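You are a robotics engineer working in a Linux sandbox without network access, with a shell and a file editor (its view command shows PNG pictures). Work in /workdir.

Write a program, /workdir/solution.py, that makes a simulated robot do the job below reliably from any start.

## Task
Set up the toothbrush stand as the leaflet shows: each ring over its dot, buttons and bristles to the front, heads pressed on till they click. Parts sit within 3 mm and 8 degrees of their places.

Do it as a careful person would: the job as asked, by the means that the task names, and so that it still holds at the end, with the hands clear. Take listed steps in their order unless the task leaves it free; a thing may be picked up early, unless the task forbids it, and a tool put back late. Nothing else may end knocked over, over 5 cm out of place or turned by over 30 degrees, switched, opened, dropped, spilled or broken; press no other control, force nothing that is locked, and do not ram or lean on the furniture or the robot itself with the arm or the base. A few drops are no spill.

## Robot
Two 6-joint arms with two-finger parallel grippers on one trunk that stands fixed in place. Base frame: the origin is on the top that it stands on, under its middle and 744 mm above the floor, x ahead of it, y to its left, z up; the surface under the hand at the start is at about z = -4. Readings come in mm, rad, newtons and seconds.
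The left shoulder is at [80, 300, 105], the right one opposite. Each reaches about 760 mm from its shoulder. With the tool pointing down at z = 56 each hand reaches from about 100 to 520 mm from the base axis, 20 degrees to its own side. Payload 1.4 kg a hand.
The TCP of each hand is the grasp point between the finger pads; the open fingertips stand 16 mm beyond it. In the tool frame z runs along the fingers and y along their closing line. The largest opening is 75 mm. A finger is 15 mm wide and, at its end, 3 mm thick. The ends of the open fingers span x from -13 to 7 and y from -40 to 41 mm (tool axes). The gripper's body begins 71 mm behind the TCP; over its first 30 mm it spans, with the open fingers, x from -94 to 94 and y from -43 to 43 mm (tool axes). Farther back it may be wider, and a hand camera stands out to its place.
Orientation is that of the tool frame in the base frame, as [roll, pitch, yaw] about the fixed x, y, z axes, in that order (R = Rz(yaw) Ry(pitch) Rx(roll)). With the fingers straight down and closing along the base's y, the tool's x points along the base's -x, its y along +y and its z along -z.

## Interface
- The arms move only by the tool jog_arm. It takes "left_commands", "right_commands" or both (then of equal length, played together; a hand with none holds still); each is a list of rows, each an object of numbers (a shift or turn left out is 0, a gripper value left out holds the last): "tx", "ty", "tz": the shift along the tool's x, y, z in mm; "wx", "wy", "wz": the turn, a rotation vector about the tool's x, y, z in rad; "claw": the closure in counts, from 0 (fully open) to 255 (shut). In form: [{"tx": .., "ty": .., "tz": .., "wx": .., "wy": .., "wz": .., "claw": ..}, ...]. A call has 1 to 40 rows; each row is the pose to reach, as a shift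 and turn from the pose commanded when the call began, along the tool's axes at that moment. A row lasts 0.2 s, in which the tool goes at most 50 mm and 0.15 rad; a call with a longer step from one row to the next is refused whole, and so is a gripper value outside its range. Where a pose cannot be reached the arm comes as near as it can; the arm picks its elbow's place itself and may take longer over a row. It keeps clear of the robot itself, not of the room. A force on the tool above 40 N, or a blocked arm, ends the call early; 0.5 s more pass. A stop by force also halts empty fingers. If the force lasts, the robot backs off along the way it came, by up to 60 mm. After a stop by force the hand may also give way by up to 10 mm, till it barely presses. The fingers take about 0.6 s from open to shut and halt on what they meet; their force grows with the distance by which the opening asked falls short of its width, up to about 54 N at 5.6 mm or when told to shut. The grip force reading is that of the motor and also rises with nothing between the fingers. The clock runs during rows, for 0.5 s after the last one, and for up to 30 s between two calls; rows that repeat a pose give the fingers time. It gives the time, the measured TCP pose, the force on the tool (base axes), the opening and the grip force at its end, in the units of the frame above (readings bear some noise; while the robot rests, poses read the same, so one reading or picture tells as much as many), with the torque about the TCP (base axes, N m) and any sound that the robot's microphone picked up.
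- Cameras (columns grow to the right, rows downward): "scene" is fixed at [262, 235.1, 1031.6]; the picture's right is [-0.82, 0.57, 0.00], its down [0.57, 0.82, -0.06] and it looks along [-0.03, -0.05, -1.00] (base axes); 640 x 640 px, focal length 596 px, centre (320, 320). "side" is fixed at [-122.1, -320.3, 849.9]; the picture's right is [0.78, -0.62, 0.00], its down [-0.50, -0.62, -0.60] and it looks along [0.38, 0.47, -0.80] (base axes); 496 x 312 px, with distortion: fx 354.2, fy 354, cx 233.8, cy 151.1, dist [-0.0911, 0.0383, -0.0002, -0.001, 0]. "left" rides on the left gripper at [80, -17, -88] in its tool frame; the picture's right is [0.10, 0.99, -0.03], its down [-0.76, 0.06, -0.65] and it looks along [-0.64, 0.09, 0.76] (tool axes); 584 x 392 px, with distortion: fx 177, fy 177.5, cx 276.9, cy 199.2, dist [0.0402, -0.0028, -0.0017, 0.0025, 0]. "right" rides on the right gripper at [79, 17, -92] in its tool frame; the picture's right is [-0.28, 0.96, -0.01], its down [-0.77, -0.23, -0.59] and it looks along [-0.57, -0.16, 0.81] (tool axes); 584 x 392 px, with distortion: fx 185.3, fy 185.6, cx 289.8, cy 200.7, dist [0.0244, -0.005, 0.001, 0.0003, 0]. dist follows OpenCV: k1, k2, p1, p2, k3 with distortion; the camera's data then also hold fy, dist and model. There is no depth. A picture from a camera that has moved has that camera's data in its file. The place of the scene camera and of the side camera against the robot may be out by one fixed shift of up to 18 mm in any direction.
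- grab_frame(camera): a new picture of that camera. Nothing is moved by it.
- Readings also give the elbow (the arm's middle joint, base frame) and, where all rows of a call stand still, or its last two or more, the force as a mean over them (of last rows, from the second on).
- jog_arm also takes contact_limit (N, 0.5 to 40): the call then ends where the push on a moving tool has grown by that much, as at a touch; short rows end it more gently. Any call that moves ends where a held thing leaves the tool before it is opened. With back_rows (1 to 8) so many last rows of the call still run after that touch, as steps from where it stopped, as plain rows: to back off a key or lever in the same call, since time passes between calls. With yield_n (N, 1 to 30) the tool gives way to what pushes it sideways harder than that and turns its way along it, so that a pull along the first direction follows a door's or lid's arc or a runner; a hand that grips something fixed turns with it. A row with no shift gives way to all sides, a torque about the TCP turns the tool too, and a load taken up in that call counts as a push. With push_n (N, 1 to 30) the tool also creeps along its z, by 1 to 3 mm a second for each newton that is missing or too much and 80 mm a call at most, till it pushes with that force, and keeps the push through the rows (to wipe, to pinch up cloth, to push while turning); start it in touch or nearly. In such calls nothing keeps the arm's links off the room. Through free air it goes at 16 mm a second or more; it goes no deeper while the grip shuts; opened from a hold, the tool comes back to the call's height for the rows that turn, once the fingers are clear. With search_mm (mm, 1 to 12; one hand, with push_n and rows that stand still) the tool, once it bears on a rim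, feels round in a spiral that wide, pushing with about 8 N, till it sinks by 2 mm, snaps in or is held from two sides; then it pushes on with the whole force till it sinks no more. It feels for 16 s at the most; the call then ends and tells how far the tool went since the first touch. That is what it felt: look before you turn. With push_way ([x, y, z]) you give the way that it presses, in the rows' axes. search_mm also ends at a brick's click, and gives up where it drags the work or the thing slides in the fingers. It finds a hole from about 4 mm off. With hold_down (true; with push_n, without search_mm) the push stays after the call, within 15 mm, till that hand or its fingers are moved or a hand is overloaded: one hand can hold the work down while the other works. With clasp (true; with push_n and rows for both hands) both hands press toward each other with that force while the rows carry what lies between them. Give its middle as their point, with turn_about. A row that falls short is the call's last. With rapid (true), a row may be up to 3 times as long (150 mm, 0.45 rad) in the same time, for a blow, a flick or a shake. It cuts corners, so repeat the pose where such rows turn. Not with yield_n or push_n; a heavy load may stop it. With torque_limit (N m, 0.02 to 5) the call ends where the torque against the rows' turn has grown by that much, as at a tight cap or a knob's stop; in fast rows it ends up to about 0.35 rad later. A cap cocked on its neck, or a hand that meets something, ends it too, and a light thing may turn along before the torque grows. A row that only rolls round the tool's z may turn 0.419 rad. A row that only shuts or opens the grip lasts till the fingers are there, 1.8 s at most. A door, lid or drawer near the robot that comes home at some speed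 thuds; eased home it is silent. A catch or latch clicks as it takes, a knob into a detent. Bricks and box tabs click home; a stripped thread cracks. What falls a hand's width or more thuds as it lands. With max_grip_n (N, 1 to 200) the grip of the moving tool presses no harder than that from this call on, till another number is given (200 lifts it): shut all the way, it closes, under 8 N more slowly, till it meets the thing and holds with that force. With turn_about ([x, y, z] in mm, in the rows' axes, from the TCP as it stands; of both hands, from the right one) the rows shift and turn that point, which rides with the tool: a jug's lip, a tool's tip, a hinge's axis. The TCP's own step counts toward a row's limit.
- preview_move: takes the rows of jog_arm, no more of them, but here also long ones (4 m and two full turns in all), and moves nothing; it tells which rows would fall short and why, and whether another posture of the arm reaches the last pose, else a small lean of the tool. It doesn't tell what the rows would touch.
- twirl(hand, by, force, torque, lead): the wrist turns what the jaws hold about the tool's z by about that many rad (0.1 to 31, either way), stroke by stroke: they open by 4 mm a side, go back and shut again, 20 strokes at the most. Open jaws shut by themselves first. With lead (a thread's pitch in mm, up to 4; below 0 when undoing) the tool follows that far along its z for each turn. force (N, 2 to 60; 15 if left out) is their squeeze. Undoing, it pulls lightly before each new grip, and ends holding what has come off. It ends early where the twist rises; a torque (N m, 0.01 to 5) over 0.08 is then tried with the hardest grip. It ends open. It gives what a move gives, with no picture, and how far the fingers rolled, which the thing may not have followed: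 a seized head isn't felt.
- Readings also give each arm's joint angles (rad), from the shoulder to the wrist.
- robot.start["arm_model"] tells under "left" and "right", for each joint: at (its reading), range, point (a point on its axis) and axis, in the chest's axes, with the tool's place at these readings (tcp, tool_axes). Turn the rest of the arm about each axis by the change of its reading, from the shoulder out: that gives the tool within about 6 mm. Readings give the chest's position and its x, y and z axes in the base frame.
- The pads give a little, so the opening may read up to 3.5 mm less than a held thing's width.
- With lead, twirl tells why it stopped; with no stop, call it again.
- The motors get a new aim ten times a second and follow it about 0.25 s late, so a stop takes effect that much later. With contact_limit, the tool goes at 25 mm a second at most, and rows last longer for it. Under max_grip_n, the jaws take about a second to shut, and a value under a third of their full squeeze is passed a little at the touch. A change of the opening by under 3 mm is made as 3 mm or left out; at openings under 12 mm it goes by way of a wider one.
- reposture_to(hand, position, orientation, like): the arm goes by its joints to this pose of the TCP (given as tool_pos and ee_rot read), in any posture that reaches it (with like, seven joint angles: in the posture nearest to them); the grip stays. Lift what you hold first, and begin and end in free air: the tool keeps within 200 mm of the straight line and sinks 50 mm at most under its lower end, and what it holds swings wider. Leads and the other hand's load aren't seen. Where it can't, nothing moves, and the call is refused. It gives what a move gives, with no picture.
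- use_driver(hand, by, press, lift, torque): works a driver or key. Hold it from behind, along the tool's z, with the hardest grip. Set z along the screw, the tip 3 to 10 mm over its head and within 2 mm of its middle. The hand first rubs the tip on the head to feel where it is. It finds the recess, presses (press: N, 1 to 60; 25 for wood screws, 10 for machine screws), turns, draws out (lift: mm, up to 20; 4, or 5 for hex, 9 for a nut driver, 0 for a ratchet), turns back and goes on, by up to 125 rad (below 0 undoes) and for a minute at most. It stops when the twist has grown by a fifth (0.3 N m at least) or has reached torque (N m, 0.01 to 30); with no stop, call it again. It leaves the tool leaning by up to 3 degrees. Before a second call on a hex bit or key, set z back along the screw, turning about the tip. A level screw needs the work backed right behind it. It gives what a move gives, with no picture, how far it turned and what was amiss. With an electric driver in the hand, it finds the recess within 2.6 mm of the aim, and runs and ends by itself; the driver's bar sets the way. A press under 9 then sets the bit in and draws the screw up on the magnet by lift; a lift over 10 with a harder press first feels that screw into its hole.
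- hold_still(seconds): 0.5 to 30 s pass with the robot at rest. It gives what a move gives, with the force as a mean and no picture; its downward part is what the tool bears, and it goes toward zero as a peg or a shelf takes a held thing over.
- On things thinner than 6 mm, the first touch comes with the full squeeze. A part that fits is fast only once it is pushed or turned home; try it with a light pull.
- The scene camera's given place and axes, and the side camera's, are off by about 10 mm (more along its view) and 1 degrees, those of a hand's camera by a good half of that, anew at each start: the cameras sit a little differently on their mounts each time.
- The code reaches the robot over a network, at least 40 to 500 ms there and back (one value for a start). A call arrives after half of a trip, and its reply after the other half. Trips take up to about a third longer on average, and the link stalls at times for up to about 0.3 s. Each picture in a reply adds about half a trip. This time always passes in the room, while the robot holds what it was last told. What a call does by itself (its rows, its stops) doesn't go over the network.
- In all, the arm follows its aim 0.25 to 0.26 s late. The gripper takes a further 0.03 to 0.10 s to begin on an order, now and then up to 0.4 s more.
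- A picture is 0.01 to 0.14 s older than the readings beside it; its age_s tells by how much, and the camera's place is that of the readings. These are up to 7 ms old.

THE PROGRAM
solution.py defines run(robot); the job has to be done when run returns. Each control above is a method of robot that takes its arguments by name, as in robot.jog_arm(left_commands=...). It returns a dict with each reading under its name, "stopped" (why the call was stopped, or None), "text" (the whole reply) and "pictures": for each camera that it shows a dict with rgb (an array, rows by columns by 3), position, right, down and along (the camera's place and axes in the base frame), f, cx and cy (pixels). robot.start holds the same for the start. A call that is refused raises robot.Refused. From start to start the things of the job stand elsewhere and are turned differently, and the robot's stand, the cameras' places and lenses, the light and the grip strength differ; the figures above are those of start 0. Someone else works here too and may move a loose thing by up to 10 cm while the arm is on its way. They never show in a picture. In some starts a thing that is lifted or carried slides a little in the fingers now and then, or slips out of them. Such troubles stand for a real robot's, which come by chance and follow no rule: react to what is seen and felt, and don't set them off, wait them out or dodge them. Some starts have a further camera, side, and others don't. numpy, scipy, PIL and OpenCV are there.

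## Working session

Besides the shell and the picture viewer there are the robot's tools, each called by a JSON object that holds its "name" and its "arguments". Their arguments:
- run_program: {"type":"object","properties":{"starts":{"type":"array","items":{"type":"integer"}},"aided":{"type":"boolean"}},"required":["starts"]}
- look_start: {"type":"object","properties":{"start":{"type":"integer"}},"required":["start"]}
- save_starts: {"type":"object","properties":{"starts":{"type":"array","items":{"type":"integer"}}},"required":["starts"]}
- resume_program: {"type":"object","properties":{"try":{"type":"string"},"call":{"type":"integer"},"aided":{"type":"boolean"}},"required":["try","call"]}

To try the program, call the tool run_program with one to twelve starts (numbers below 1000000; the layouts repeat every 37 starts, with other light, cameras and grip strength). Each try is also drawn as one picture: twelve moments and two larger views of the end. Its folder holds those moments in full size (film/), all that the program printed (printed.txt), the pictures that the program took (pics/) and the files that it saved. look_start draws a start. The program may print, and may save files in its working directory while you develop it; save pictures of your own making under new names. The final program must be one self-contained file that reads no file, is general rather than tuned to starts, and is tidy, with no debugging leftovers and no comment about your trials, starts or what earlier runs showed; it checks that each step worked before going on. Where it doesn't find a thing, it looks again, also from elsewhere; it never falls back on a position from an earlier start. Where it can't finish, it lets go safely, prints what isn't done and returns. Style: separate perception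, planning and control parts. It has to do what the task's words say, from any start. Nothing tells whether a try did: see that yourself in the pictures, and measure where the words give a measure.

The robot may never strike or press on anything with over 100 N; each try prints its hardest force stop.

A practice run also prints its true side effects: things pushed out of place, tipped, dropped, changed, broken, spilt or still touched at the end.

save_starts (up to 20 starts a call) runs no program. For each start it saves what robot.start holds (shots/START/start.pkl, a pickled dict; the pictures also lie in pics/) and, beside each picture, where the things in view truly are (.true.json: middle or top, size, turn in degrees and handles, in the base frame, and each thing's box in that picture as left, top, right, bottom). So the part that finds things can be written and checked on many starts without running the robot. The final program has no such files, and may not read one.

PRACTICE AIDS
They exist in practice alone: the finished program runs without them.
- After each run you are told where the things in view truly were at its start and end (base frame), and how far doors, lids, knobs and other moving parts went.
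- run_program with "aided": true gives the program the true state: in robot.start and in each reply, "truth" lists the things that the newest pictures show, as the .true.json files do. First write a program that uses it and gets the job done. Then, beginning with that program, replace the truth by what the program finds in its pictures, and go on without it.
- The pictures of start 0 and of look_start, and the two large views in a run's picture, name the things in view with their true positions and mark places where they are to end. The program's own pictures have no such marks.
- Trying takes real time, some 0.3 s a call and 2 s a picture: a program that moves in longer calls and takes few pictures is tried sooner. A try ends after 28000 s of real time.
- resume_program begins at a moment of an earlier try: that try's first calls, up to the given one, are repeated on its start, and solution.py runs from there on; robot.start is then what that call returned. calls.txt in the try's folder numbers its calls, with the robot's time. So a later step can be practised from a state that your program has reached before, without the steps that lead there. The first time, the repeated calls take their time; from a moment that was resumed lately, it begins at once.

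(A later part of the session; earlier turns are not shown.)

```bash
cd /workdir && cat src/60_scout.py src/70_job.py dev/harness.py
```

```text
# ======================================================================================
# Control: looking around
# ======================================================================================

class Scout:
    """Moves the cameras about and keeps the scene up to date."""

    LOWEST = 90.0

    def __init__(self, rig):
        self.rig = rig
        self.scene = None
        self.overview = []
        self.suspects, self.cleared, self.lost = [], [], []

    def tour(self, hand, postures):
        arm = self.rig.arm = self.rig.arms[hand]
        views = []
        for joints in postures:
            arm.follow([joints], stride=45)
            views.append(self.rig.look())
            self.rig.mask(views[-1], 12)
        arm.follow([READY], stride=45)
        return views

    def calibrate(self):
        rig = self.rig
        landmarks = calibrate_arms(self.overview, {hand: arm.calibration for hand, arm in rig.arms.items()})
        for arm in rig.arms.values():
            arm.shape = ArmShape(arm.kinematics, arm.calibration.mount)
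        for view in self.overview:
            view.doubt = 0.25
            rig.mask(view, 2)
        return landmarks

    def find_site(self):
        palette = Palette(self.overview, {hand: arm.shape for hand, arm in self.rig.arms.items()})
        for view in self.overview:
            palette.balance(view)
        site = find_stand(self.overview, palette)
        if site is None:
            raise Trouble("the stand is not in sight")
        find_board(self.overview, palette, site)
        self.scene = Scene(site, palette)
        self.rig.terrain = Terrain(self.scene)

    def survey(self):
        """Looks at the whole work place from high up, calibrates the arms on it and finds the things."""
        rig = self.rig
        for hand in HANDS:
            self.overview += self.tour(hand, TOUR * MIRRORS[hand])
        self.calibrate()
        self.find_site()
        for hand, arm in rig.arms.items():
            postures = SIDE_TOUR * MIRRORS[hand]
            useful = self.scene.site.inside_board(arm.calibration.tool_at(postures)[:, :3, 3]) > -150
            self.overview += self.tour(hand, postures[useful & (rig.reach(arm).clearance(postures) > 16)])
        landmarks = self.calibrate()
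        self.find_site()
        scene = self.scene
        doubtful = scene.discover(self.overview)
        motion = scene.levelling(self.overview)
        for thing in self.overview + scene.parts + doubtful:
            thing.pose = motion @ thing.pose
        for arm in rig.arms.values():
            arm.calibration.levelling = motion
        scene.refit(self.overview)
        scene.parts += filter(scene.is_new, doubtful)
        scene.map_clutter(self.overview, apply(motion, landmarks))
        rig.terrain = Terrain(scene)
        debug("survey", self.overview, scene, *scene.parts)
        rig.choose_berths()

    def glance(self):
        view = self.rig.look()
        self.scene.palette.balance(view)
        self.rig.track_held()
        return view

    def look_at(self, target, size, wanted, earlier, distance=110.0):
        """A picture of a ball around a target, from near a wanted direction but not from those of earlier ones."""
        def liking(offsets):
            directions = unit(offsets)
            repeats = sum(np.maximum(directions @ unit(view.eye - target) - 0.6, 0) for view in earlier)
            return 1.5 * abs(np.log(norm(offsets) / distance)) + 2 * (1 - directions @ wanted) + 4 * repeats

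        rig, choices = self.rig, []
        for hand, arm in rig.arms.items():
            cost, joints = rig.reach(arm).viewpoint(arm.lens(), arm.true_joints, target, size, liking, self.LOWEST)
            choices.append((cost + 0.5 * (arm is not rig.arm), hand, joints))
        cost, hand, joints = min(choices, key=lambda choice: choice[0])
        if joints is None:
            raise Trouble("no camera can get a clear view")
        rig.use(hand)
        rig.travel(joints)
        return self.glance()

    def look_around(self, target, size, wanted, count, earlier=(), distance=110.0):
        views = []
        for _ in range(count):
            views.append(self.look_at(target, size, wanted, [*earlier, *views], distance))
        return views

    def close_ups(self, part, earlier=()):
        """Two pictures of a part from different sides, chosen to show which way it faces."""
        target, size, wanted = part.middle, part.shape.middle[2] + 8, UP
        if part.kind is HANDLE:
            target, size, wanted = apply(part.pose, 95 * UP), 55, unit(part.pose[:3, 0] * [1, 1, 0] + 0.6 * UP)
        elif part.kind is HEAD:
            target, size = apply(part.pose, 50 * UP), 32
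        return self.look_around(target, size, wanted, 2, earlier)

    def examine(self, part, fit):
        """Fits a part to close-ups, with more of them in doubt. A part that they do not show counts as lost."""
        views = []
        for needed in (self.scene.SURE - 0.05, self.scene.LIKELY):
            views += self.close_ups(part, views)
            debug("examine", views, self.scene, part)
            fresh = fit(views)
            debug("   found", fresh)
            if fresh.score > needed:
                return fresh
        self.lose(part)
        raise Trouble(f"the {part} is not where it should be")

    def study(self, part):
        """Looks closely at a loose part."""
        def fit(views):
            found = self.scene.settle_on_floor(part, views)
            return follow_bristles(found, views) if part.kind is HEAD else found

        fresh = self.examine(part, fit)
        shift = part.middle - fresh.middle
        part.pose, part.score = shifted(fresh.pose, 0.3 * shift * (norm(shift) < 3)), fresh.score

    def inspect(self, part, seat):
        """Looks closely at a part that was put in a seat; returns how high it sits, and how far it is turned."""
        fresh = self.examine(part, lambda views: self.scene.fit_at_seat(part, seat, views))
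        error = invert(seat) @ fresh.pose
        part.pose = fresh.pose
        return error[2, 3], heading(error[:3, 0]) * part.kind.keyed

    def lose(self, part):
        self.scene.forget(part)
        self.lost.append(part)

    def watch(self):
        """Checks, from where the hand is, that no loose part has been moved."""
        view = self.glance()
        debug("watch", [view], self.scene)
        self.suspects = [part for part in self.scene.out_of_place(view) if part not in self.cleared + self.scene.on_stand()]
        if self.suspects:
            raise Trouble(f"the {self.suspects[0]} seems to have been moved")

    def catch_up(self):
        """Looks after the parts that seem to have moved, and for those that were lost."""
        while self.suspects:
            self.cleared.append(self.suspects.pop())
            with contextlib.suppress(Trouble):
                self.study(self.cleared[-1])
        while self.lost:
            part = self.lost.pop()
            self.search((part.kind, part.colour), part.middle, 250)

    def search(self, sort, near, radius):
        """Looks ever farther around a point, until no part of some sort is missing."""
        scene, site, views = self.scene, self.scene.site, []
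        offsets = level_grid((-960, -960), (961, 961), 160, 0).reshape(-1, 3)
        spots = near + np.array(sorted(offsets[norm(offsets) < radius], key=norm))
        spots[:, 2] = site.floor(spots) + 10
        spots = spots[site.in_work_area(spots) & (spots[:, 0] > -60) & (spots[:, 0] < 620)]
        for spot in [*spots[:1], *spots]:
            if sort not in scene.missing():
                return
            with contextlib.suppress(Trouble):
                views = views[-6:] + self.look_around(spot, 70, UP, 2, views[-2:], 190)
                debug("search", views, scene, str(sort[1]), spot.round())
                for guess in filter(scene.is_new, scene.discover(views)):
                    scene.parts.append(guess)
                    with contextlib.suppress(Trouble):
                        self.study(guess)
                    self.lost = [part for part in self.lost if part is not guess]
                debug("   last", scene.parts[-1])

    def locate_stand(self):
        """Finds out whether the stand has moved."""
        scene, site = self.scene, self.scene.site
        views = self.look_around(site.spot(40 * UP)[:3, 3], 100, UP, 4, distance=260)
        debug("stand", views, scene)
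        fit = scene.fit_stand(views, site.pose[:3, 3], doubt=5)
        found = find_stand(views, scene.palette) if fit.support < 0.5 else None
        if found:
            scene.move_stand(found.pose)
            fit = scene.fit_stand(views, site.pose[:3, 3], doubt=5)
        debug("   stand", fit.support, (fit.pose @ site.pose - site.pose)[:3, 3])
        if fit.support >= 0.5:
            scene.move_stand(fit.pose @ site.pose)
        self.rig.terrain = Terrain(scene)
        self.cleared.append(site)


# ======================================================================================
# Control: the job
# ======================================================================================

class Job:
    """Brings the parts to their places, step by step."""

    ROUNDS, TRIES_A_ROUND = 3, 4

    def __init__(self, rig, scout):
        self.rig, self.scout, self.scene = rig, scout, scout.scene
        self.porter = Porter(rig, scout)
        self.places = leaflet_places(self.scene.site, self.scene.parts)
        self.shunned = []

    def plan(self, part, place):
        rig = self.rig
        reaches = {hand: rig.reach(arm, part) for hand, arm in rig.arms.items()}
        return plan_transfer(part, self.scene.site.spot(place.spot), reaches,
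                             lambda hand, postures: rig.use(hand).accepts(postures), self.shunned)

    def loose_parts(self, place):
        seated = [other.occupant(self.scene) for other in self.places]
        return [part for part in self.scene.parts if place.takes(part) and part not in seated]

    def choose(self, place):
        """The loose part that is the easiest to bring to a place."""
        if not self.loose_parts(place):
            self.scout.search((place.kind, place.colour), self.scene.site.pose[:3, 3], 800)
        if not self.loose_parts(place):
            place.tries += self.TRIES_A_ROUND
            raise Trouble("the part is not in sight")
        return min(self.loose_parts(place), key=lambda part: getattr(self.plan(part, place), "cost", np.inf))

    def verify(self, place, part):
        """Whether a part is down in its place and, if it can still be turned, faces the front."""
        seat = self.scene.site.spot(place.spot)
        rise, turn = self.scout.inspect(part, seat)
        debug("verify", str(place), rise, np.degrees(turn))
        if rise > 4:
            return False
        part.pose = seat @ make_pose(rot_z(turn))
        return part.kind is not HANDLE or abs(turn) < np.radians(4 if place.tries < 6 else 6.5)

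    def advance(self, place):
        """Checks what is in a place, or brings a part one move nearer to being right there."""
        part = place.occupant(self.scene)
        if part is None:
            part = self.choose(place)
            self.scout.study(part)
        elif self.verify(place, part):
            place.done, self.scout.cleared = True, []
            return
        transfer = self.plan(part, place)
        if transfer is None:
            place.tries += 1
            raise Trouble("the part cannot be gripped where it is")
        debug("plan", str(place), transfer.hand, transfer.cost, transfer.to_seat)
        self.porter.take(part, transfer)
        if transfer.to_seat:
            self.porter.seat(transfer.goal, min(33 + 3 * place.tries, 48))
        else:
            self.porter.set_down(transfer.goal)

    def recover(self, place):
        """Frees the hand after a step went wrong, and finds out what has changed."""
        self.rig.track_held()
        part, porter = self.rig.held, self.porter
        if part is None:
            porter.draw_back()
        elif not porter.is_holding():
            if part is not place.occupant(self.scene):
                self.scout.lose(part)
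            porter.let_go()
        elif norm(part.pose[:3, 3] - self.scene.site.spot(place.spot)[:3, 3]) < HANDLINGS[part.kind].plunge - 4:
            porter.let_go()
        else:
            porter.put_back()
            self.scout.locate_stand()
        self.scout.catch_up()

    def attempt(self, place):
        """Tries to advance a place, and to recover where that goes wrong."""
        place.tries += 1
        for step in (self.advance, self.recover, self.recover, self.recover):
            try:
                return step(place)
            except Trouble as trouble:
                print(f"{place}: {trouble}")
                self.shunned.append(self.rig.arm.tool)
        if self.rig.held:
            self.porter.abandon()

    def work(self):
        for kind, rounds in itertools.product(STEPS, range(1, self.ROUNDS + 1)):
            for place in self.places:
                while (place.kind is kind and not place.done and place.tries < rounds * self.TRIES_A_ROUND
                       and all(other.done for other in place.below)):
                    self.attempt(place)

    def review(self):
        """Looks at the whole stand once more; the topmost parts that do not show count as not done."""
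        views = self.scout.look_around(self.scene.site.spot(130 * UP)[:3, 3], 110, UP, 3, distance=240)
        debug("review", views, self.scene)
        amiss = [part for view in views for part in self.scene.out_of_place(view)]
        for place in self.places:
            if place.kind in (COVER, CUP) and place.occupant(self.scene) in amiss:
                debug("amiss", str(place))
                place.done = False

    def finish(self):
        """Does the job, and returns the places that are not done."""
        self.work()
        with contextlib.suppress(Trouble):
            self.review()
        self.work()
        return [place for place in self.places if not place.done]


def run(robot):
    rig = Rig(robot)
    scout = Scout(rig)
    try:
        rig.unfold()
        scout.survey()
    except Trouble as trouble:
        print(f"Nothing is done: {trouble}.")
        return
    left_over = Job(rig, scout).finish()
    with contextlib.suppress(Trouble):
        rig.park()
    print("Not done: " + ", ".join(map(str, left_over)) + "." if left_over else "The toothbrush stand is set up.")
"dev: records a try (replies + snapshots), compares with the truth, and can replay the first calls of an earlier try"
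import os; os.environ.setdefault('OMP_NUM_THREADS','1'); os.environ.setdefault('OPENBLAS_NUM_THREADS','1')
import sys,time,traceback,resource; sys.path.insert(0,'/workdir/dev')
import lib; from lib import *
cv2.setNumThreads(1)
def stream(f):
    f=open(f,'rb')
    while True:
        try: yield pickle.load(f)
        except (EOFError,pickle.UnpicklingError): return
LIMIT=1000
class Done(BaseException): pass
class Rec:
    def __init__(s,robot,old=None,upto=0,out='.'):
        s.r=robot; s.old=stream(f'/workdir/runs/{old}/calls.pkl') if old else None; s.upto=upto; s.n=0; s.f=open(out+'/calls.pkl','wb'); s.log=open(out+'/log.txt','w',buffering=1); s.snap=open(out+'/snaps.pkl','wb')
        s.start=next(s.old) if old else dict(robot.start); pickle.dump(s.start,s.f); s.Refused=robot.Refused if robot else type('Refused',(Exception,),{}); s.truth=s.start.get('truth',[]); s.all={}; lib.debug=s.debug
        s.said=0
        def say(*a):
            s.said+=1; s.debug('PRINT',*map(str,a))
            if s.said<7 or a[0][0] in 'NT': print(f'[{s.n}]',str(a[0])[:130])
        lib.print=say
    def __getattr__(s,name):
        def call(**k):
            if s.n<s.upto:
                try: n,k0,r=next(s.old)
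                except StopIteration: raise Done()
                if n!=name or not same(k,k0): s.debug('DIVERGED',n,name); print('DIVERGED at',s.n,n,name); raise Done()
            elif s.r is None or s.n>LIMIT or os.path.exists("/tmp/stop"): raise Done()
            else: r=dict(getattr(s.r,name)(**k))
            s.n+=1; pickle.dump((name,k,r),s.f); s.f.flush(); s.truth=r.get('truth') or []
            if s.n<90:
                for t in s.truth: s.all[t['name'],tuple(t['centre'])]=t
            if r.get('heard') or r.get('stopped'): s.debug('HEARD',str(r.get('heard')),str(r.get('stopped')))
            return r
        return call
    def debug(s,*a):
        V=[x for x in a if isinstance(x,list) and x and isinstance(x[0],View)]; S=[x for x in a if isinstance(x,Scene)]; P=[x for x in a if isinstance(x,Part)]
        T=list(s.all.values()) if a[0]=='survey' else s.truth
        if V and S:
            lean=lambda p:replace(p,shape=None); site=copy.copy(S[0].site); site.shape=None
            pickle.dump(dict(label=a[0],n=s.n,views=[{k:(np.packbits(x) if k=='blocked' else x) for k,x in v.__dict__.items() if k not in('levels','tints')} for v in V[0]],site=site,palette=S[0].palette,parts=[lean(p) for p in S[0].parts],
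                clutter=S[0].clutter if a[0]=='survey' else None,part=lean(P[0]) if P else None,index=next((i for i,p in enumerate(S[0].parts) if P and p is P[0]),None),truth=T),s.snap); s.snap.flush()
        s.log.write(f'{s.n} '+' '.join(('\n    ' if len(P)>3 else '')+versus(x,T) if isinstance(x,Part) else '%.2f'%x if isinstance(x,(float,np.floating)) else str(x) for x in a if not isinstance(x,Scene) and not any(x is v for v in V))+'\n')
def same(a,b):
    if isinstance(a,dict): return a.keys()==b.keys() and all(same(a[k],b[k]) for k in a)
    if isinstance(a,list): return len(a)==len(b) and all(same(x,y) for x,y in zip(a,b))
    return abs(a-b)<.02 if isinstance(a,float) else a==b
def nearest(p,T):
    c=[t for t in T if t['name'].endswith(p.kind.name)]
    return min(c,key=lambda t:norm(p.middle-t['centre'])) if c else None
def versus(p,T):
    t=nearest(p,T); o='%s %s y%.0f t%.0f s%.2f'%(p,p.middle.round().astype(int),np.degrees(heading(p.pose[:3,0])),np.degrees(np.arccos(np.clip(p.pose[2,2],-1,1))),p.score)
    if t: o+=' {d%s'%(p.middle-t['centre']).round(1)+(' dy%.0f'%np.degrees(wrap(heading(p.pose[:3,0])-np.radians(t['yaw']-90))) if p.kind.keyed else '')+' t%s}'%t['tilt']
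    return o
def snaps(run,labels=None):
    for e in stream(f'/workdir/runs/{run}/snaps.pkl'):
        if labels and not e['label'].startswith(labels): continue
        V=[]
        for d in e['views']:
            v=View.__new__(View); v.__dict__.update(d); v.blocked=np.unpackbits(v.blocked)[:v.rgb.size//3].reshape(v.rgb.shape[:2])>0; e['palette'].balance(v); V.append(v)
        site=e['site']; site.shape=stand_shape(site.scale); S=Scene(site,e['palette']); S.parts=e['parts']; S.clutter=e['clutter']
        for p in S.parts+[e['part']]*(e['part'] is not None): p.shape=part_shape(p.kind,site.scale)
        yield e['label'],e['n'],V,S,(S.parts[e['index']] if e['index'] is not None else e['part']),e['truth']
def go(robot,old=None,upto=0,out='.'):
    R=Rec(robot,old,upto,out); t0=time.time()
    try: lib.run(R)
    except Done: pass
    except Exception: print(''.join(traceback.format_exc().splitlines(True)[-7:])); R.log.write(traceback.format_exc())
    print('calls',R.n,'cpu %.0f real %.0f mem %d'%(time.process_time(),time.time()-t0,resource.getrusage(0).ru_maxrss//1024))
if __name__=='__main__':
    os.makedirs('/tmp/replay',exist_ok=True); go(None,sys.argv[1],int(sys.argv[2]) if len(sys.argv)>2 else 10**6,'/tmp/replay')
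```

```bash
cd /workdir && cat src/30_plan.py src/21_colour.py; sed -n 1,110p src/20_camera.py; cat dev/ed.py; cat dev/lib.py
```

```text
# ======================================================================================
# Planning: free room, paths and viewpoints
# ======================================================================================

READY, ASIDE = np.array([0, -0.6, 1.7, 1.3, 0, 0]), np.array([1.3, -0.6, 1.7, 1.3, 0, 0])
MIRRORS = {"left": np.ones(6), "right": np.array([-1, 1, 1, 1, -1, -1])}
TOUR = np.array([(0, -0.1, 1.4, 1.3, 0, 0), (-0.4, -0.5, 1.7, 1.4, 0, 0), (-1, -0.2, 1.6, 1.3, -0.4, 0.6),
                 (-0.9, -0.3, 1.9, 1.3, -1, 1.7), (-0.4, -0.2, 1.7, 1.3, -0.6, 1.3), (-0.2, -0.4, 1.7, 1.3, -0.3, 0.9),
                 (0, -0.1, 1.45, 1.3, 0.6, 1.1), (0.2, -0.7, 1.9, 1.3, 0.9, 0.1), (-0.9, 0, 1.35, 1.2, 0, 0),
                 (-0.6, 0.2, 1.2, 1.3, 0.3, -0.8), (-0.2, -0.1, 1.7, 1.4, 0.9, -0.8), (0, -0.5, 1.95, 1.3, 0.7, -1.5),
                 (0.2, -0.2, 1.8, 1.3, 0.8, -1.8), (0.2, -0.3, 1.7, 1.3, 0.3, -0.9)])
SIDE_TOUR = np.array([(1.1, -0.6, 2.05, 1.3, 1, -1.7), (0.7, -0.1, 1.6, 1.3, 0.5, -0.8),
                      (1.5, -0.1, 1.7, 1.3, 0.7, -1.3), (1.2, -0.4, 1.7, 1.3, 0.2, -1)])


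class Terrain:
    """The heights of all that stands around, grown by several margins."""

    STEP, LOW, HIGH = 2.0, np.array([-400, -1050]), np.array([900, 1050])
    MARGINS = np.array([0, 2, 4, 6, 8, 12, 16, 22])
    TALL = 2000

    def __init__(self, scene):
        self.scene = scene
        site, ground = scene.site, level_grid(self.LOW, self.HIGH, self.STEP, 0)
        self.floor = np.float32(site.floor(ground))
        at_home = (abs(ground[..., 1]) < 440) & (ground[..., 0] < 440)
        self.fixed = np.float32(np.select([site.far_off(ground) & ~at_home & ~site.next_door(ground),
                                           ~site.in_work_area(ground)], [self.TALL, self.floor + 130], -self.TALL))
        robot = [(circle(radius, 0, around(16)), top) for radius, top in ((58, 50), (36, 105), (30, self.TALL))]
        for foot in ((60, 300, 0), (60, -300, 0)):
            robot += [(foot + circle(1, 0, around(4)) * [57, 150, 0], 5), (foot + circle(40, 0, around(16)), 120)]
        self.fixed = np.maximum(self.fixed, self.paint(robot + scene.clutter))
        self.layers = None

    def paint(self, slabs):
        heights = np.full(self.floor.shape, -self.TALL, np.float32)
        for outline, top in sorted(slabs, key=lambda slab: slab[1]):
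            cells = np.int32(16 * (outline[:, :2] - self.LOW) / self.STEP)[:, ::-1].copy()
            cv2.fillConvexPoly(heights, cv2.convexHull(cells), float(top), shift=4)
        return heights

    def with_things(self, parts, clouds=()):
        """The terrain with the stand, some parts and some convex clouds of points on it."""
        site = self.scene.site
        clouds = list(clouds) + [apply(site.pose, site.shape.creases[:, 0] - 4 * UP)]
        for spots, size in ((SOCKETS, SOCKET_SIZE), (CUP_SEATS, CUP_SEAT_SIZE)):
            clouds += list(apply(site.pose, site.scale * (spots[:, None] + circle(*size, around(16)))))
        for part in parts:
            clouds += list(apply(part.pose, part.shape.rims()))
        terrain = copy.copy(self)
        heights = np.maximum(self.fixed, self.paint([(cloud, cloud[:, 2].max() + 1) for cloud in clouds]))
        layers = []
        for margin in range(2, self.MARGINS[-1] + 1, 2):
            brush = cv2.MORPH_RECT if margin % 4 == 0 else cv2.MORPH_CROSS
            heights = cv2.dilate(heights, cv2.getStructuringElement(brush, (3, 3)))
            if margin in self.MARGINS:
                layers.append(heights.ravel() + margin)
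        terrain.layers = np.array(layers)
        return terrain

    def room(self, clouds):
        """For each cloud of points, the margin that it keeps from things and its height over the floor."""
        index = np.clip(np.rint((clouds[..., :2] - np.float32(self.LOW)) / self.STEP).astype(np.int32),
                        0, np.int32(self.floor.shape) - 1)
        cells, heights = index[..., 0] * self.floor.shape[1] + index[..., 1], clouds[..., 2]
        close = heights <= self.layers[-1][cells]
        passed = np.full(cells.shape, len(self.layers), np.int8)
        passed[close] = (heights[close] > self.layers[:, cells[close]]).sum(0)
        return self.MARGINS[passed.min(1)], (heights - self.floor.ravel()[cells]).min(1)


@dataclass
class Reach:
    """What one arm can do in a terrain, with a given opening and load. The load is a cloud in the tool's frame."""
    calibration: ArmCalibration
    shape: ArmShape
    terrain: Terrain
    opening: float
    load: np.ndarray = None

    LEVERS = np.array([380, 330, 330, 220, 170, 100])
    BODY_GAP = 17.0

    @property
    def kinematics(self):
        return self.calibration.kinematics

    def room(self, joints):
        """For each posture: the margin from things, the height over the floor and the spare gap to the robot itself."""
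        margins, heights, gaps = np.zeros((3, len(joints)))
        in_reach, joints = self.calibration.slack(joints) > 0, np.nan_to_num(joints)
        for first in range(0, len(joints), 200):
            batch = slice(first, first + 200)
            tools = self.calibration.tool_at(joints[batch])
            hand, links = self.shape.skin(joints[batch], tools, self.opening)
            motor = self.calibration.motor_joints(joints[batch])
            gaps[batch] = self.shape.gap_to_body(motor, unapply(tools[0], hand[0, ::5])) - self.BODY_GAP
            load = [] if self.load is None else [apply_all(tools, self.load)]
            margins[batch], heights[batch] = self.terrain.room(np.concatenate([hand, links] + load, 1))
        return np.array([np.where(in_reach, margins, -50), heights, gaps])

    def clearance(self, joints):
        return self.room(joints).min(0)

    def travel(self, first, second):
        return norm((first - second) * self.LEVERS)

    def detours(self, joints):
        """Postures above a posture, with the hand tipped outward as its height needs."""
        tool, outward = self.calibration.tool_at(joints), circle(1, 0, joints[0])
        moves = list(itertools.product((40, 90, 150, 220), (0, 0.3, 0.6), (0, -70))) + [(20, 0, 50), (70, 0, 70)]
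        poses = [shifted(turned_about(tool[:3, 3], tip * np.cross(outward, UP)) @ tool, rise * UP + out * outward)
                 for rise, tip, out in moves]
        return np.vstack([self.calibration.joints_for(np.array(poses)), np.r_[joints[0], READY[1:]]])

    def path(self, start, goal):
        """The shortest chain of postures that keeps well clear; near its ends it may be as close as they are."""
        if self.calibration.slack(goal) <= 0:
            raise Trouble("the goal is out of reach")
        scattered = CHANCE.uniform([0, -0.9, 0.8, 0.4, -0.8, -1.5], [1, 0.5, 2.2, 1.45, 0.8, 1.5], (30, 6))
        scattered[:, 0] = start[0] + scattered[:, 0] * (goal[0] - start[0])
        stops = np.vstack([self.detours(start), self.detours(goal), self.detours((start + goal) / 2), scattered])
        stops = stops[self.calibration.slack(stops) > 0.04]
        ends = np.array([start, goal])
        least = self.room(ends) - [[3], [3], [1]]
        least[0] -= 10 * (least[0] <= -3)

        def is_clear(joints, gain):
            needed = (least[:, None] + gain * self.travel(joints[:, None], ends)).min(2)
            return (self.room(joints) >= np.minimum(needed, min(1, 5 * gain) * np.array([[22], [22], [10]]))).all(0)

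        for gain in (0.2, 0.08, 0.03):
            nodes = np.vstack([ends, stops[is_clear(stops, gain)]])
            costs, checked = self.travel(nodes[:, None], nodes) + 40, set()
            for _ in range(250):
                parents = dijkstra(costs, indices=1, return_predecessors=True)[1]
                if parents[0] < 0:
                    break
                chain = [0]
                while chain[-1] != 1:
                    chain.append(parents[chain[-1]])
                for a, b in (pair for pair in itertools.pairwise(chain) if pair not in checked):
                    if not is_clear(np.linspace(nodes[a], nodes[b], int(costs[a, b] / 10)), gain).all():
                        costs[a, b] = costs[b, a] = np.inf
                        break
                    checked.add((a, b))
                else:
                    return nodes[chain[1:]]
        raise Trouble("there is no clear way for the arm")

    def viewpoint(self, lens, here, target, size, liking, lowest):
        """The best posture from which the camera sees a ball around a target, with its cost.

        The liking gives costs for offsets from the target to the camera. The hand keeps above a lowest height.
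        """
        count, pick = 5000, CHANCE.uniform
        rotations = (rot_z(heading(target - self.kinematics.base) + pick(-0.7, 0.7, count))
                     @ rot_y(np.pi - pick(-0.5, 1.3, count)) @ rot_x(pick(-0.9, 0.9, count)) @ rot_z(pick(-1.9, 1.9, count)))
        distances = np.exp(pick(np.log(65), np.log(420), count))
        spots = lens.eye + lens.rays(pick(0.12, 0.88, (count, 2)) * lens.size) * distances[:, None]
        ball = size * np.vstack([np.eye(3), -np.eye(3), np.zeros(3)])
        framed = lens.shows(lens.project(spots[:, None] + ball), 8).all(1)
        tools = make_pose(rotations, target - np.einsum("nij,nj->ni", rotations, spots))
        joints = self.calibration.joints_for(tools)
        offsets = (tools @ lens.pose)[:, :3, 3] - target
        off_centre = norm((lens.project(spots) - lens.centre) / lens.focal)
        costs = liking(offsets) + self.travel(joints, here) / 1500 + 0.25 * off_centre ** 2
        order = np.flatnonzero(framed & (self.calibration.slack(joints) > 0.08) & (tools[:, 2, 3] > lowest + 10))
        order = order[np.argsort(costs[order])][:400]
        steps = np.linspace((1.5 * size + 10) / distances[order], 1, 40, axis=1)
        margins, heights, gaps = self.room(joints[order])
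        in_sight = self.terrain.room(target + steps[..., None] * offsets[order, None])[0] > 0
        good = (margins >= 16) & (heights > lowest) & (gaps > 10) & in_sight
        return (costs[order[good][0]], joints[order[good][0]]) if good.any() else (np.inf, None)


# ======================================================================================
# Perception: colours
# ======================================================================================

def tint(rgb):
    """Colours as log red over green, log blue over green, and a tenth of the log brightness."""
    red, green, blue = np.moveaxis(np.log(np.asarray(rgb, np.float32) + 3), -1, 0)
    return np.stack([red - green, blue - green, 0.1 * green], -1)


class Palette:
    """The colours of the scene as tints against white; the grey fingers tell each camera's white."""

    DOT_COLOURS = ("pink", "teal", "yellow")
    STRESS = np.array([1, 1, 2.5], np.float32)
    FINGER = (0.07, -0.08, -0.137)
    USUAL = {"pink": (0.52, 0.18, -0.05), "teal": (-0.8, 0.02, -0.04), "yellow": (0.15, -1.0, -0.01),
             "blue": (-0.3, 0.24, -0.09), "mint": (-0.12, -0.17, -0.05), "white": (0.04, -0.04, -0.02),
             "dark": (0.04, -0.04, -0.17), "board": (0.2, -0.15, -0.05), "table": (0.13, -0.3, -0.01)}

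    def __init__(self, views, shapes):
        self.colours = {name: np.array(value, np.float32) for name, value in self.USUAL.items()}
        self.white = {}
        for hand in HANDS:
            greys = []
            for view in (view for view in views if view.name == hand):
                fingers = shapes[hand].hand(view.tool, view.opening)[:6]
                mask = view.outline_mask([apply(pose, hull.rim) for hull, pose in fingers])
                greys.append(np.median(tint(view.rgb[ndimage.binary_erosion(mask, iterations=8)]), 0))
            self.white[hand] = (np.median(greys, 0) - self.FINGER).astype(np.float32)

    def balance(self, view):
        view.tints = tint(cv2.GaussianBlur(view.rgb, (0, 0), 0.6)) - self.white[view.name]

    def likeness(self, name, tints):
        """From 0 to 1: how much nearer tints are to one colour than to any other."""
        own = self.colours[name]
        rivals = np.array([value for other, value in self.colours.items() if other != name])
        gaps = own - rivals
        leads = (tints @ gaps.T - ((own + rivals) / 2 * gaps).sum(1)) / (gaps ** 2).sum(1)
        return np.clip(0.5 + 2.5 * leads.min(-1), 0, 1)

    def contrast(self, name, inside, outside):
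        """From 0 to 1: how well the step from a background to a patch leads toward a colour.

        The colour may be seen in plain light, or in shade and tinged by the board.
        """
        step, best = (inside - outside) * self.STRESS, 0
        for light in (0, self.colours["board"] * np.float32([0.6, 0.6, 0.7])):
            way = (self.colours[name] + light - outside) * self.STRESS
            length = (way ** 2).sum(-1) + 0.003
            progress = (step * way).sum(-1) / length
            stray = ((step - progress[..., None] * way) ** 2 / self.STRESS).sum(-1)
            straight = np.exp(-0.5 * stray / (0.002 + 0.12 * length * progress ** 2))
            best = np.maximum(best, np.clip(np.minimum(progress / 0.5, 2.6 - progress), 0, 1) * straight)
        return best


def level_grid(low, high, step, height):
    """A grid of points on a level, indexed by x and y."""
    x, y = np.meshgrid(np.arange(low[0], high[0], step), np.arange(low[1], high[1], step), indexing="ij")
    return np.stack([x, y, np.full(x.shape, height)], -1).astype(float)


def common_tints(views, points):
    """The median tint that the pictures show at each point of a grid, and how many show it."""
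    layers = np.full((len(views),) + points.shape, np.inf, np.float32)
    for layer, view in zip(layers, views):
        pixels, sight = view.project(points), view.eye - points
        seen = view.shows(pixels) & (sight[..., 2] > 0.25 * norm(sight)) & (norm(sight) < 3 * view.focal[0])
        layer[seen] = view.sample(view.tints, pixels, cv2.INTER_LINEAR)[seen]
    counts = np.isfinite(layers[..., 0]).sum(0)
    layers.sort(0)
    middle = [np.take_along_axis(layers, index[None, ..., None], 0)[0] for index in ((counts - 1) // 2, counts // 2)]
    return np.nan_to_num((middle[0] + middle[1]) / 2, posinf=0.0), counts


# ======================================================================================
# Perception: cameras and their calibration
# ======================================================================================

class View:
    """A picture with the lens and the pose of the camera that took it."""

    def __init__(self, name, picture):
        self.name = name
        self.rgb = np.ascontiguousarray(picture["rgb"], dtype=np.uint8)
        self.focal = np.array([picture["f"], picture.get("fy", picture["f"])], float)
        self.centre = np.array([picture["cx"], picture["cy"]], float) - 0.5
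        self.distortion = np.array(picture.get("dist", np.zeros(5)), float)
        axes = np.array([picture["right"], picture["down"], picture["along"]]).T
        self.pose = make_pose(Rotation.from_matrix(axes).as_matrix(), picture["position"])
        self.size = np.array(self.rgb.shape[1::-1])
        self.blocked = np.zeros(self.rgb.shape[:2], bool)
        self.posture = self.tool = self.opening = self.tints = None
        self.doubt = 0.6

    @property
    def eye(self):
        return self.pose[:3, 3]

    def project(self, points):
        local = unapply(self.pose, points)
        flat = local[..., :2] / np.maximum(local[..., 2:], 1e-3)
        widest = 0.65 * norm(self.size / self.focal)
        flat = flat * np.minimum(1, widest / np.maximum(norm(flat), 1e-9))[..., None]
        x, y = flat[..., 0], flat[..., 1]
        k1, k2, p1, p2, k3 = self.distortion
        r = x * x + y * y
        gain = 1 + r * (k1 + r * (k2 + r * k3))
        bent = np.stack([x * gain + 2 * p1 * x * y + p2 * (r + 2 * x * x),
                         y * gain + p1 * (r + 2 * y * y) + 2 * p2 * x * y], -1)
        return bent * self.focal + self.centre

    def straighten(self, pixels):
        """Pixels as coordinates on the undistorted plane at unit depth."""
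        bent = (np.asarray(pixels, float).reshape(-1, 1, 2) - self.centre) / self.focal
        stop = (cv2.TERM_CRITERIA_COUNT, 20, 0)
        return cv2.undistortPointsIter(bent, np.eye(3), self.distortion, None, None, stop)[:, 0]

    def rays(self, pixels):
        flat = self.straighten(pixels)
        return unit(np.c_[flat, np.ones(len(flat))]) @ self.pose[:3, :3].T

    def on_level(self, pixels, height):
        rays = self.rays(pixels)
        return self.eye + rays * ((height - self.eye[2]) / np.minimum(rays[:, 2:], -1e-3))

    def shows(self, pixels, margin=2):
        """Which pixels lie inside the picture and clear of the robot."""
        inside = ((pixels >= margin) & (pixels <= self.size - 1 - margin)).all(-1)
        return inside & ~self.lookup(self.blocked, pixels)

    def lookup(self, image, pixels):
        index = np.clip(np.rint(pixels), 0, self.size - 1).astype(int)
        return image[index[..., 1], index[..., 0]]

    @staticmethod
    def sample(image, pixels, method=cv2.INTER_CUBIC):
        """Values between pixels, for a two-dimensional array of places."""
        return cv2.remap(image, pixels.astype(np.float32), None, method, borderMode=cv2.BORDER_REPLICATE)

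    def levels(self):
        """The picture with its shadows stretched, for finding edges."""
        return 22 * np.sqrt(self.rgb.astype(np.float32) + 12)

    def outline_mask(self, clouds):
        """The pixels inside the convex outline of any of some clouds of points."""
        mask = np.zeros(self.rgb.shape[:2], np.uint8)
        for points in clouds:
            ahead = points[unapply(self.pose, points)[:, 2] > 8]
            if len(ahead) > 2:
                cv2.fillConvexPoly(mask, cv2.convexHull(np.rint(self.project(ahead)).astype(np.int32)), 1)
        return mask > 0

    def block(self, clouds, margin):
        self.blocked = ndimage.binary_dilation(self.outline_mask(clouds), iterations=margin)

    def pixel_size(self, point):
        return max(unapply(self.pose, point)[2], 20.0) / self.focal[0]


@dataclass
class Posture:
    """Joint readings, and how far the commands pull ahead of them."""
    joints: np.ndarray
    pull: np.ndarray


class ArmCalibration:
    """Where an arm's fingers and camera truly are for given joint readings.

    The values are the joints' offsets, their sag per N m, their backlash, the error of the
    camera's mount and that of the arm's foot. Readings are taken to be about right in the home pose.
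    """

    EXPECTED = np.r_[np.zeros(6), 1e-3 * np.array([0, 1.0, 1.4, 4, 15, 0, -2.7, -0.6, -0.5, -0.5, -1.1, -1.2]),
                     np.zeros(10), -0.017, 0]
    SPREAD = np.r_[1e-3 * np.array([7, 9, 11, 40, 35, 50, 0.01, 0.4, 1, 3, 6, 1, 0.7, 0.3, 0.3, 0.4, 0.6, 0.5]),
                   6, 6, 11, 0.012, 0.012, 0.012, 2, 2, 1.5, 0.003, 0.005, 0.001]
    SCATTER = 1e-3 * np.array([1.2, 0.6, 0.7, 1.2, 1.2, 1.2])
    HOME = (338, 0, 18)
    REST_PULL = 1e-3 * np.array([0, -1, 1, -2, 0, 0])

def sub(p,*pairs):
    p=p if p[0]=='/' else __import__('glob').glob('/workdir/src/'+p+'*')[0]; s=open(p).read()
    for a,b in zip(pairs[::2],pairs[1::2]):
        assert s.count(a)>=1,(p,a); s=s.replace(a,b)
    open(p,'w').write(s)
def block(p,a,b,new):
    "replaces from the text a up to (not including) the text b"
    p=__import__('glob').glob('/workdir/src/'+p+'*')[0]; s=open(p).read(); i=s.index(a); j=s.index(b,i+1) if b else len(s); open(p,'w').write(s[:i]+new+s[j:])
"dev: loads all src parts into one namespace"
import glob,sys,os
sys.path.insert(0,'/workdir/dev')
from common import *
np.set_printoptions(precision=2,suppress=True,linewidth=170)
def debug(*a,**k): print(*a)
for _f in sorted(glob.glob('/workdir/src/*.py')): exec(compile(open(_f).read(),_f,'exec'))
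View.colours=lambda self,p:self.sample(self.rgb.astype(np.float32),p); View.doubt=.6
def rd(r,h): return make_pose(Rotation.from_euler('xyz',r[h+'_ee_rot']).as_matrix(),r[h+'_tool_pos'])
def oldviews(run):
    s=load(int(run.split('start')[1])); cal={}
    for h in HANDS: cal[h]=ArmCalibration(Kinematics(s,h),invert(rd(s,h))@View(h,s['pictures'][h]).pose)
    V=[]
    for e in runpics(run):
        if e['cam'] not in HANDS: continue
        v=View(e['cam'],e['pic']); k=cal[v.name].kinematics; q=k.solve(v.pose@invert(cal[v.name].stated_mount))
        v.posture=Posture(q,k.solve(e['cmd'])-q); v.width=e['state'][v.name+'_gripper_width']; V.append(v)
    for h in HANDS:
        m=np.percentile([v.rgb.mean(2) for v in V if v.name==h],60,axis=0)<85
        for v in V:
            if v.name==h: v.blocked=m
    return V,cal
from scipy.optimize import least_squares
def calviews(run):
    V,cal=oldviews(run); P,vals,X=pickle.load(open(f'/workdir/dev/cal_{run}.pkl','rb'))
    for v,p in zip(V,P): v.pose=p; v.blocked=ndimage.binary_dilation(v.blocked,iterations=4)
    for h in HANDS: cal[h].values=vals[h]
    return V,cal,X
def dimfit(model,x0,views,reaches=(6,4,3,2,1.5,1.5,1.2),sig=None):
    "model(dict,view)->points,tangents,visible"
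    names=list(x0); x=np.array([x0[n] for n in names],float); xs=x.copy(); sg=np.array([(sig or {}).get(n,30) for n in names])
    for reach in reaches:
        ob=[]
        for v in views:
            p,t,vis=model(dict(zip(names,x)),v); e,a,w=find_edges(v,p,t,reach); ob.append((v,e,a,np.sqrt(w*vis)))
        f=lambda x:np.concatenate([(((v.project(model(dict(zip(names,x)),v)[0])-e)*a).sum(1)*w)[w>0] for v,e,a,w in ob]+[np.repeat((x-xs)/sg/10,100)])
        r=least_squares(f,x,loss='cauchy',f_scale=reach/4,max_nfev=10); x=r.x
    print('med',np.median(abs(r.fun[:-100*len(x)])),len(r.fun)-100*len(x),{n:round(float(a),2) for n,a in zip(names,x)})
    return dict(zip(names,x))
def overlay(v,pts,size=500,pad=8,extra=()):
    u=v.project(pts); ok=((u>0)&(u<v.size)).all(1); u0=u[ok] if ok.any() else np.array([[0,0],v.size])
    c=(u0.min(0)+u0.max(0))/2; h=(u0.max(0)-u0.min(0)).max()/2+pad; s=size/(2*h)*(-1 if v.name in HANDS else 1)
    M=np.array([[s,0,size/2-s*c[0]],[0,s,size/2-s*c[1]]]); im=cv2.warpAffine(v.rgb,M,(size,size),flags=cv2.INTER_CUBIC)
    for uu,col in [(u,(0,255,0))]+[(v.project(e),(255,0,0)) for e in extra]:
        for p in uu*s+M[:,2]: cv2.circle(im,(int(p[0]*8),int(p[1]*8)),7,col,-1,cv2.LINE_AA,3)
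    return im
def sideview(v,base,w,z0,z1,res=0.25,grid=10,axis=UP):
    base=np.array(base,float); t=unit(np.cross(base-v.eye,axis)); x,z=np.meshgrid(np.arange(-w,w,res),np.arange(z1,z0,-res))
    im=np.clip(v.colours(v.project(base+x[...,None]*t+z[...,None]*axis)),0,255).astype(np.uint8)
    for zz in np.arange(np.ceil(z0/grid)*grid,z1,grid):
        r=min(int(round((z1-zz)/res)),len(im)-1); im[r,::4]=(0,255,0); cv2.putText(im,str(int(zz)),(0,r),0,0.35,(0,255,0),1)
    for xx in np.arange(np.ceil(-w/grid)*grid,w,grid): im[::4,int(round((xx+w)/res))]=(0,255,0)
    return im
def tool_rot(az,pitch,roll=0.): return rot_z(az)@rot_y(np.pi-pitch)@rot_z(roll)
def tpose(A,p,pitch,daz=0,roll=0,az=None):
    p=np.array(p,float); return make_pose(tool_rot(heading(p-A.kinematics.base)+daz if az is None else az,pitch,roll),p)
def jgo(A,T,**k):
    q=A.calibration.joints_for(T); assert A.kinematics.slack(q)>0.02,(q,T[:3,3]); A.follow([q],**k)
def devarms(robot,run):
    vals=pickle.load(open(f'/workdir/dev/cal_{run}.pkl','rb'))[1]; AA=[Arm(robot,h) for h in HANDS]
    for A in AA:
        A.calibration.values=vals[A.hand]; p=A.tool[:3,3]
        jgo(A,tpose(A,p+[-5,0,60],0.3),dwell=0); jgo(A,tpose(A,p+[-40,0,140],0.6)); A.anchor()
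    return AA
def tr(A,name,near):
    c=[t for t in A.reading['truth'] if t['name'].endswith(name)]
    t=min(c,key=lambda t:norm(np.array(t['centre'])-near)); return t
def trs(A,name,near):
    try: t=tr(A,name,near); return f"{name} {t['centre']} yaw {t['yaw']} tilt {t['tilt']} z {t['foot_top_z']}"
    except Exception: return name+' ?'
def extra(A): return {k:v for k,v in A.reading.items() if not k.startswith(('left_','right_','chest','left joints','right joints')) and k not in('text','t','truth','pictures','stopped')}
class Wrap:
    def __init__(s,robot,start): s._r=robot; s.start=start
    def __getattr__(s,k): return getattr(s._r,k)
def resumearms(robot,run):
    vals=pickle.load(open(f'/workdir/dev/cal_{run}.pkl','rb'))[1]; W=Wrap(robot,load(int(run.split('start')[1]))); AA=[Arm(W,h) for h in HANDS]
    for A in AA: A.calibration.values=vals[A.hand]; A.rest(); A.anchor()
    return AA
def drawhulls(im,v,pieces,col,s=2):
    for hull,P in pieces:
        p=apply(P,hull.rim); p=p[unapply(v.pose,p)[:,2]>8]
        if len(p)>2: cv2.polylines(im,[cv2.convexHull(((v.project(p)+.5)*s).astype(np.int32))],True,col,1)
def loadsurvey(run):
    s,out=pickle.load(open(f'/workdir/runs/{run}/survey.pkl','rb')); cal={};sh={};V=[];F=[];tru={}
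    for h in HANDS: cal[h]=ArmCalibration(Kinematics(s,h),invert(rd(s,h))@View(h,s['pictures'][h]).pose); sh[h]=ArmShape(cal[h].kinematics,cal[h].stated_mount)
    for e in out:
        v=View(e['name'],e['pic']); v.truth=e['truth']
        if v.name not in HANDS: F.append(v); continue
        c=cal[v.name]; o=HANDS[1-HANDS.index(v.name)]; q=c.kinematics.solve(v.pose@invert(c.stated_mount)); v.posture=Posture(q,e['command']-q); v.opening=e['opening']; v.other=e['other']
        pcs=sh[v.name].whole(q,c.kinematics.pose(q),e['opening']); qo=e['other'][0]
        v.blocked=ndimage.binary_dilation(v.outline_mask([apply(P,h.rim) for h,P in pcs[:7]+pcs[10:]+sh[o].whole(qo,cal[o].kinematics.pose(qo),e['other'][2])]),iterations=12); V.append(v)
    return s,V,F,cal,sh
SURV=['011_start3','011_start13']+[f'012_start{i}' for i in (1,2,4,5,9,12,19,20,21,23,24,30)]
def survey(run):
    s,V,F,cal,sh=loadsurvey(run); f=f'/workdir/dev/cache/{run}.pkl'
    if not os.path.exists(f):
        X=calibrate_arms(V,cal); pickle.dump(([v.pose for v in V],{h:cal[h].values for h in HANDS},X),open(f,'wb'))
    P,vals,X=pickle.load(open(f,'rb'))
    for h in HANDS: cal[h].values=vals[h]
    for v,p in zip(V,P):
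        v.pose=p; v.doubt=.25; c=cal[v.name]; o=HANDS[1-HANDS.index(v.name)]; v.tool=p@invert(c.mount); pcs=sh[v.name].whole(c.true_joints(v.posture),v.tool,v.opening); qo=cal[o].true_joints(Posture(v.other[0],np.zeros(6)))
        v.blocked=ndimage.binary_dilation(v.outline_mask([apply(P,h.rim) for h,P in pcs[:7]+pcs[10:]+sh[o].whole(qo,cal[o].tool_at(qo),v.other[2])]),iterations=2)
    T={}
    for v in V+F:
        for t in v.truth: T[(t['name'],round(t['centre'][0]/8),round(t['centre'][1]/8))]=t
    return s,V,F,cal,X,list(T.values())

KN={'handle':HANDLE,'ring':RING,'head':HEAD,'cover':COVER,'cup':CUP}
def tparts(T):
    out=[]
    for t in T:
        k=KN.get(t['name'].split()[-1])
        if k and not any(o[1]['name']==t['name'] and norm(np.array(o[1]['centre'])-t['centre'])<10 for o in out): out.append((k,t))
    return out
def nearviews(V,p,n=8):
    return sorted([v for v in V if v.shows(v.project(p),8) and unapply(v.pose,p)[2]>30],key=lambda v:v.pixel_size(p))[:n]
def showfit(shape,P,v,size=300,pad=8):
    return overlay(v,apply(P,shape.outline(unapply(P,v.eye))[0]),size,pad)
def psurvey(run):
    s,V,F,cal,X,T=survey(run); sh={h:ArmShape(cal[h].kinematics,cal[h].mount) for h in HANDS}; pal=Palette(V,sh)
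    for v in V: pal.balance(v)
    return V,cal,sh,pal,X,T
def untint(t): 
    g=t[...,2]*10; return np.clip(np.exp(np.stack([g+t[...,0],g,g+t[...,1]],-1))*190,0,255).astype(np.uint8)
def pscene(run):
    V,cal,sh,pal,X,T=psurvey(run); site=find_stand(V,pal); find_board(V,pal,site); S=Scene(site,pal); f=f'/workdir/dev/cache/{run}_parts.pkl'
    if not os.path.exists(f):
        D=S.discover(V)
        for d in D:
            if S.is_new(d): print('doubt',d,d.middle,d.score); S.parts.append(d)
        pickle.dump([(p.kind.name,p.colour,p.pose,p.score) for p in S.parts],open(f,'wb'))
    S.parts=[Part(KN[n],c,part_shape(KN[n],site.scale),P,sc) for n,c,P,sc in pickle.load(open(f,'rb'))]; S.map_clutter(V,X)
    return V,cal,sh,S,T

def _kind(n): return KN[n]
Kind.__reduce__=lambda s:(_kind,(s.name,))
```

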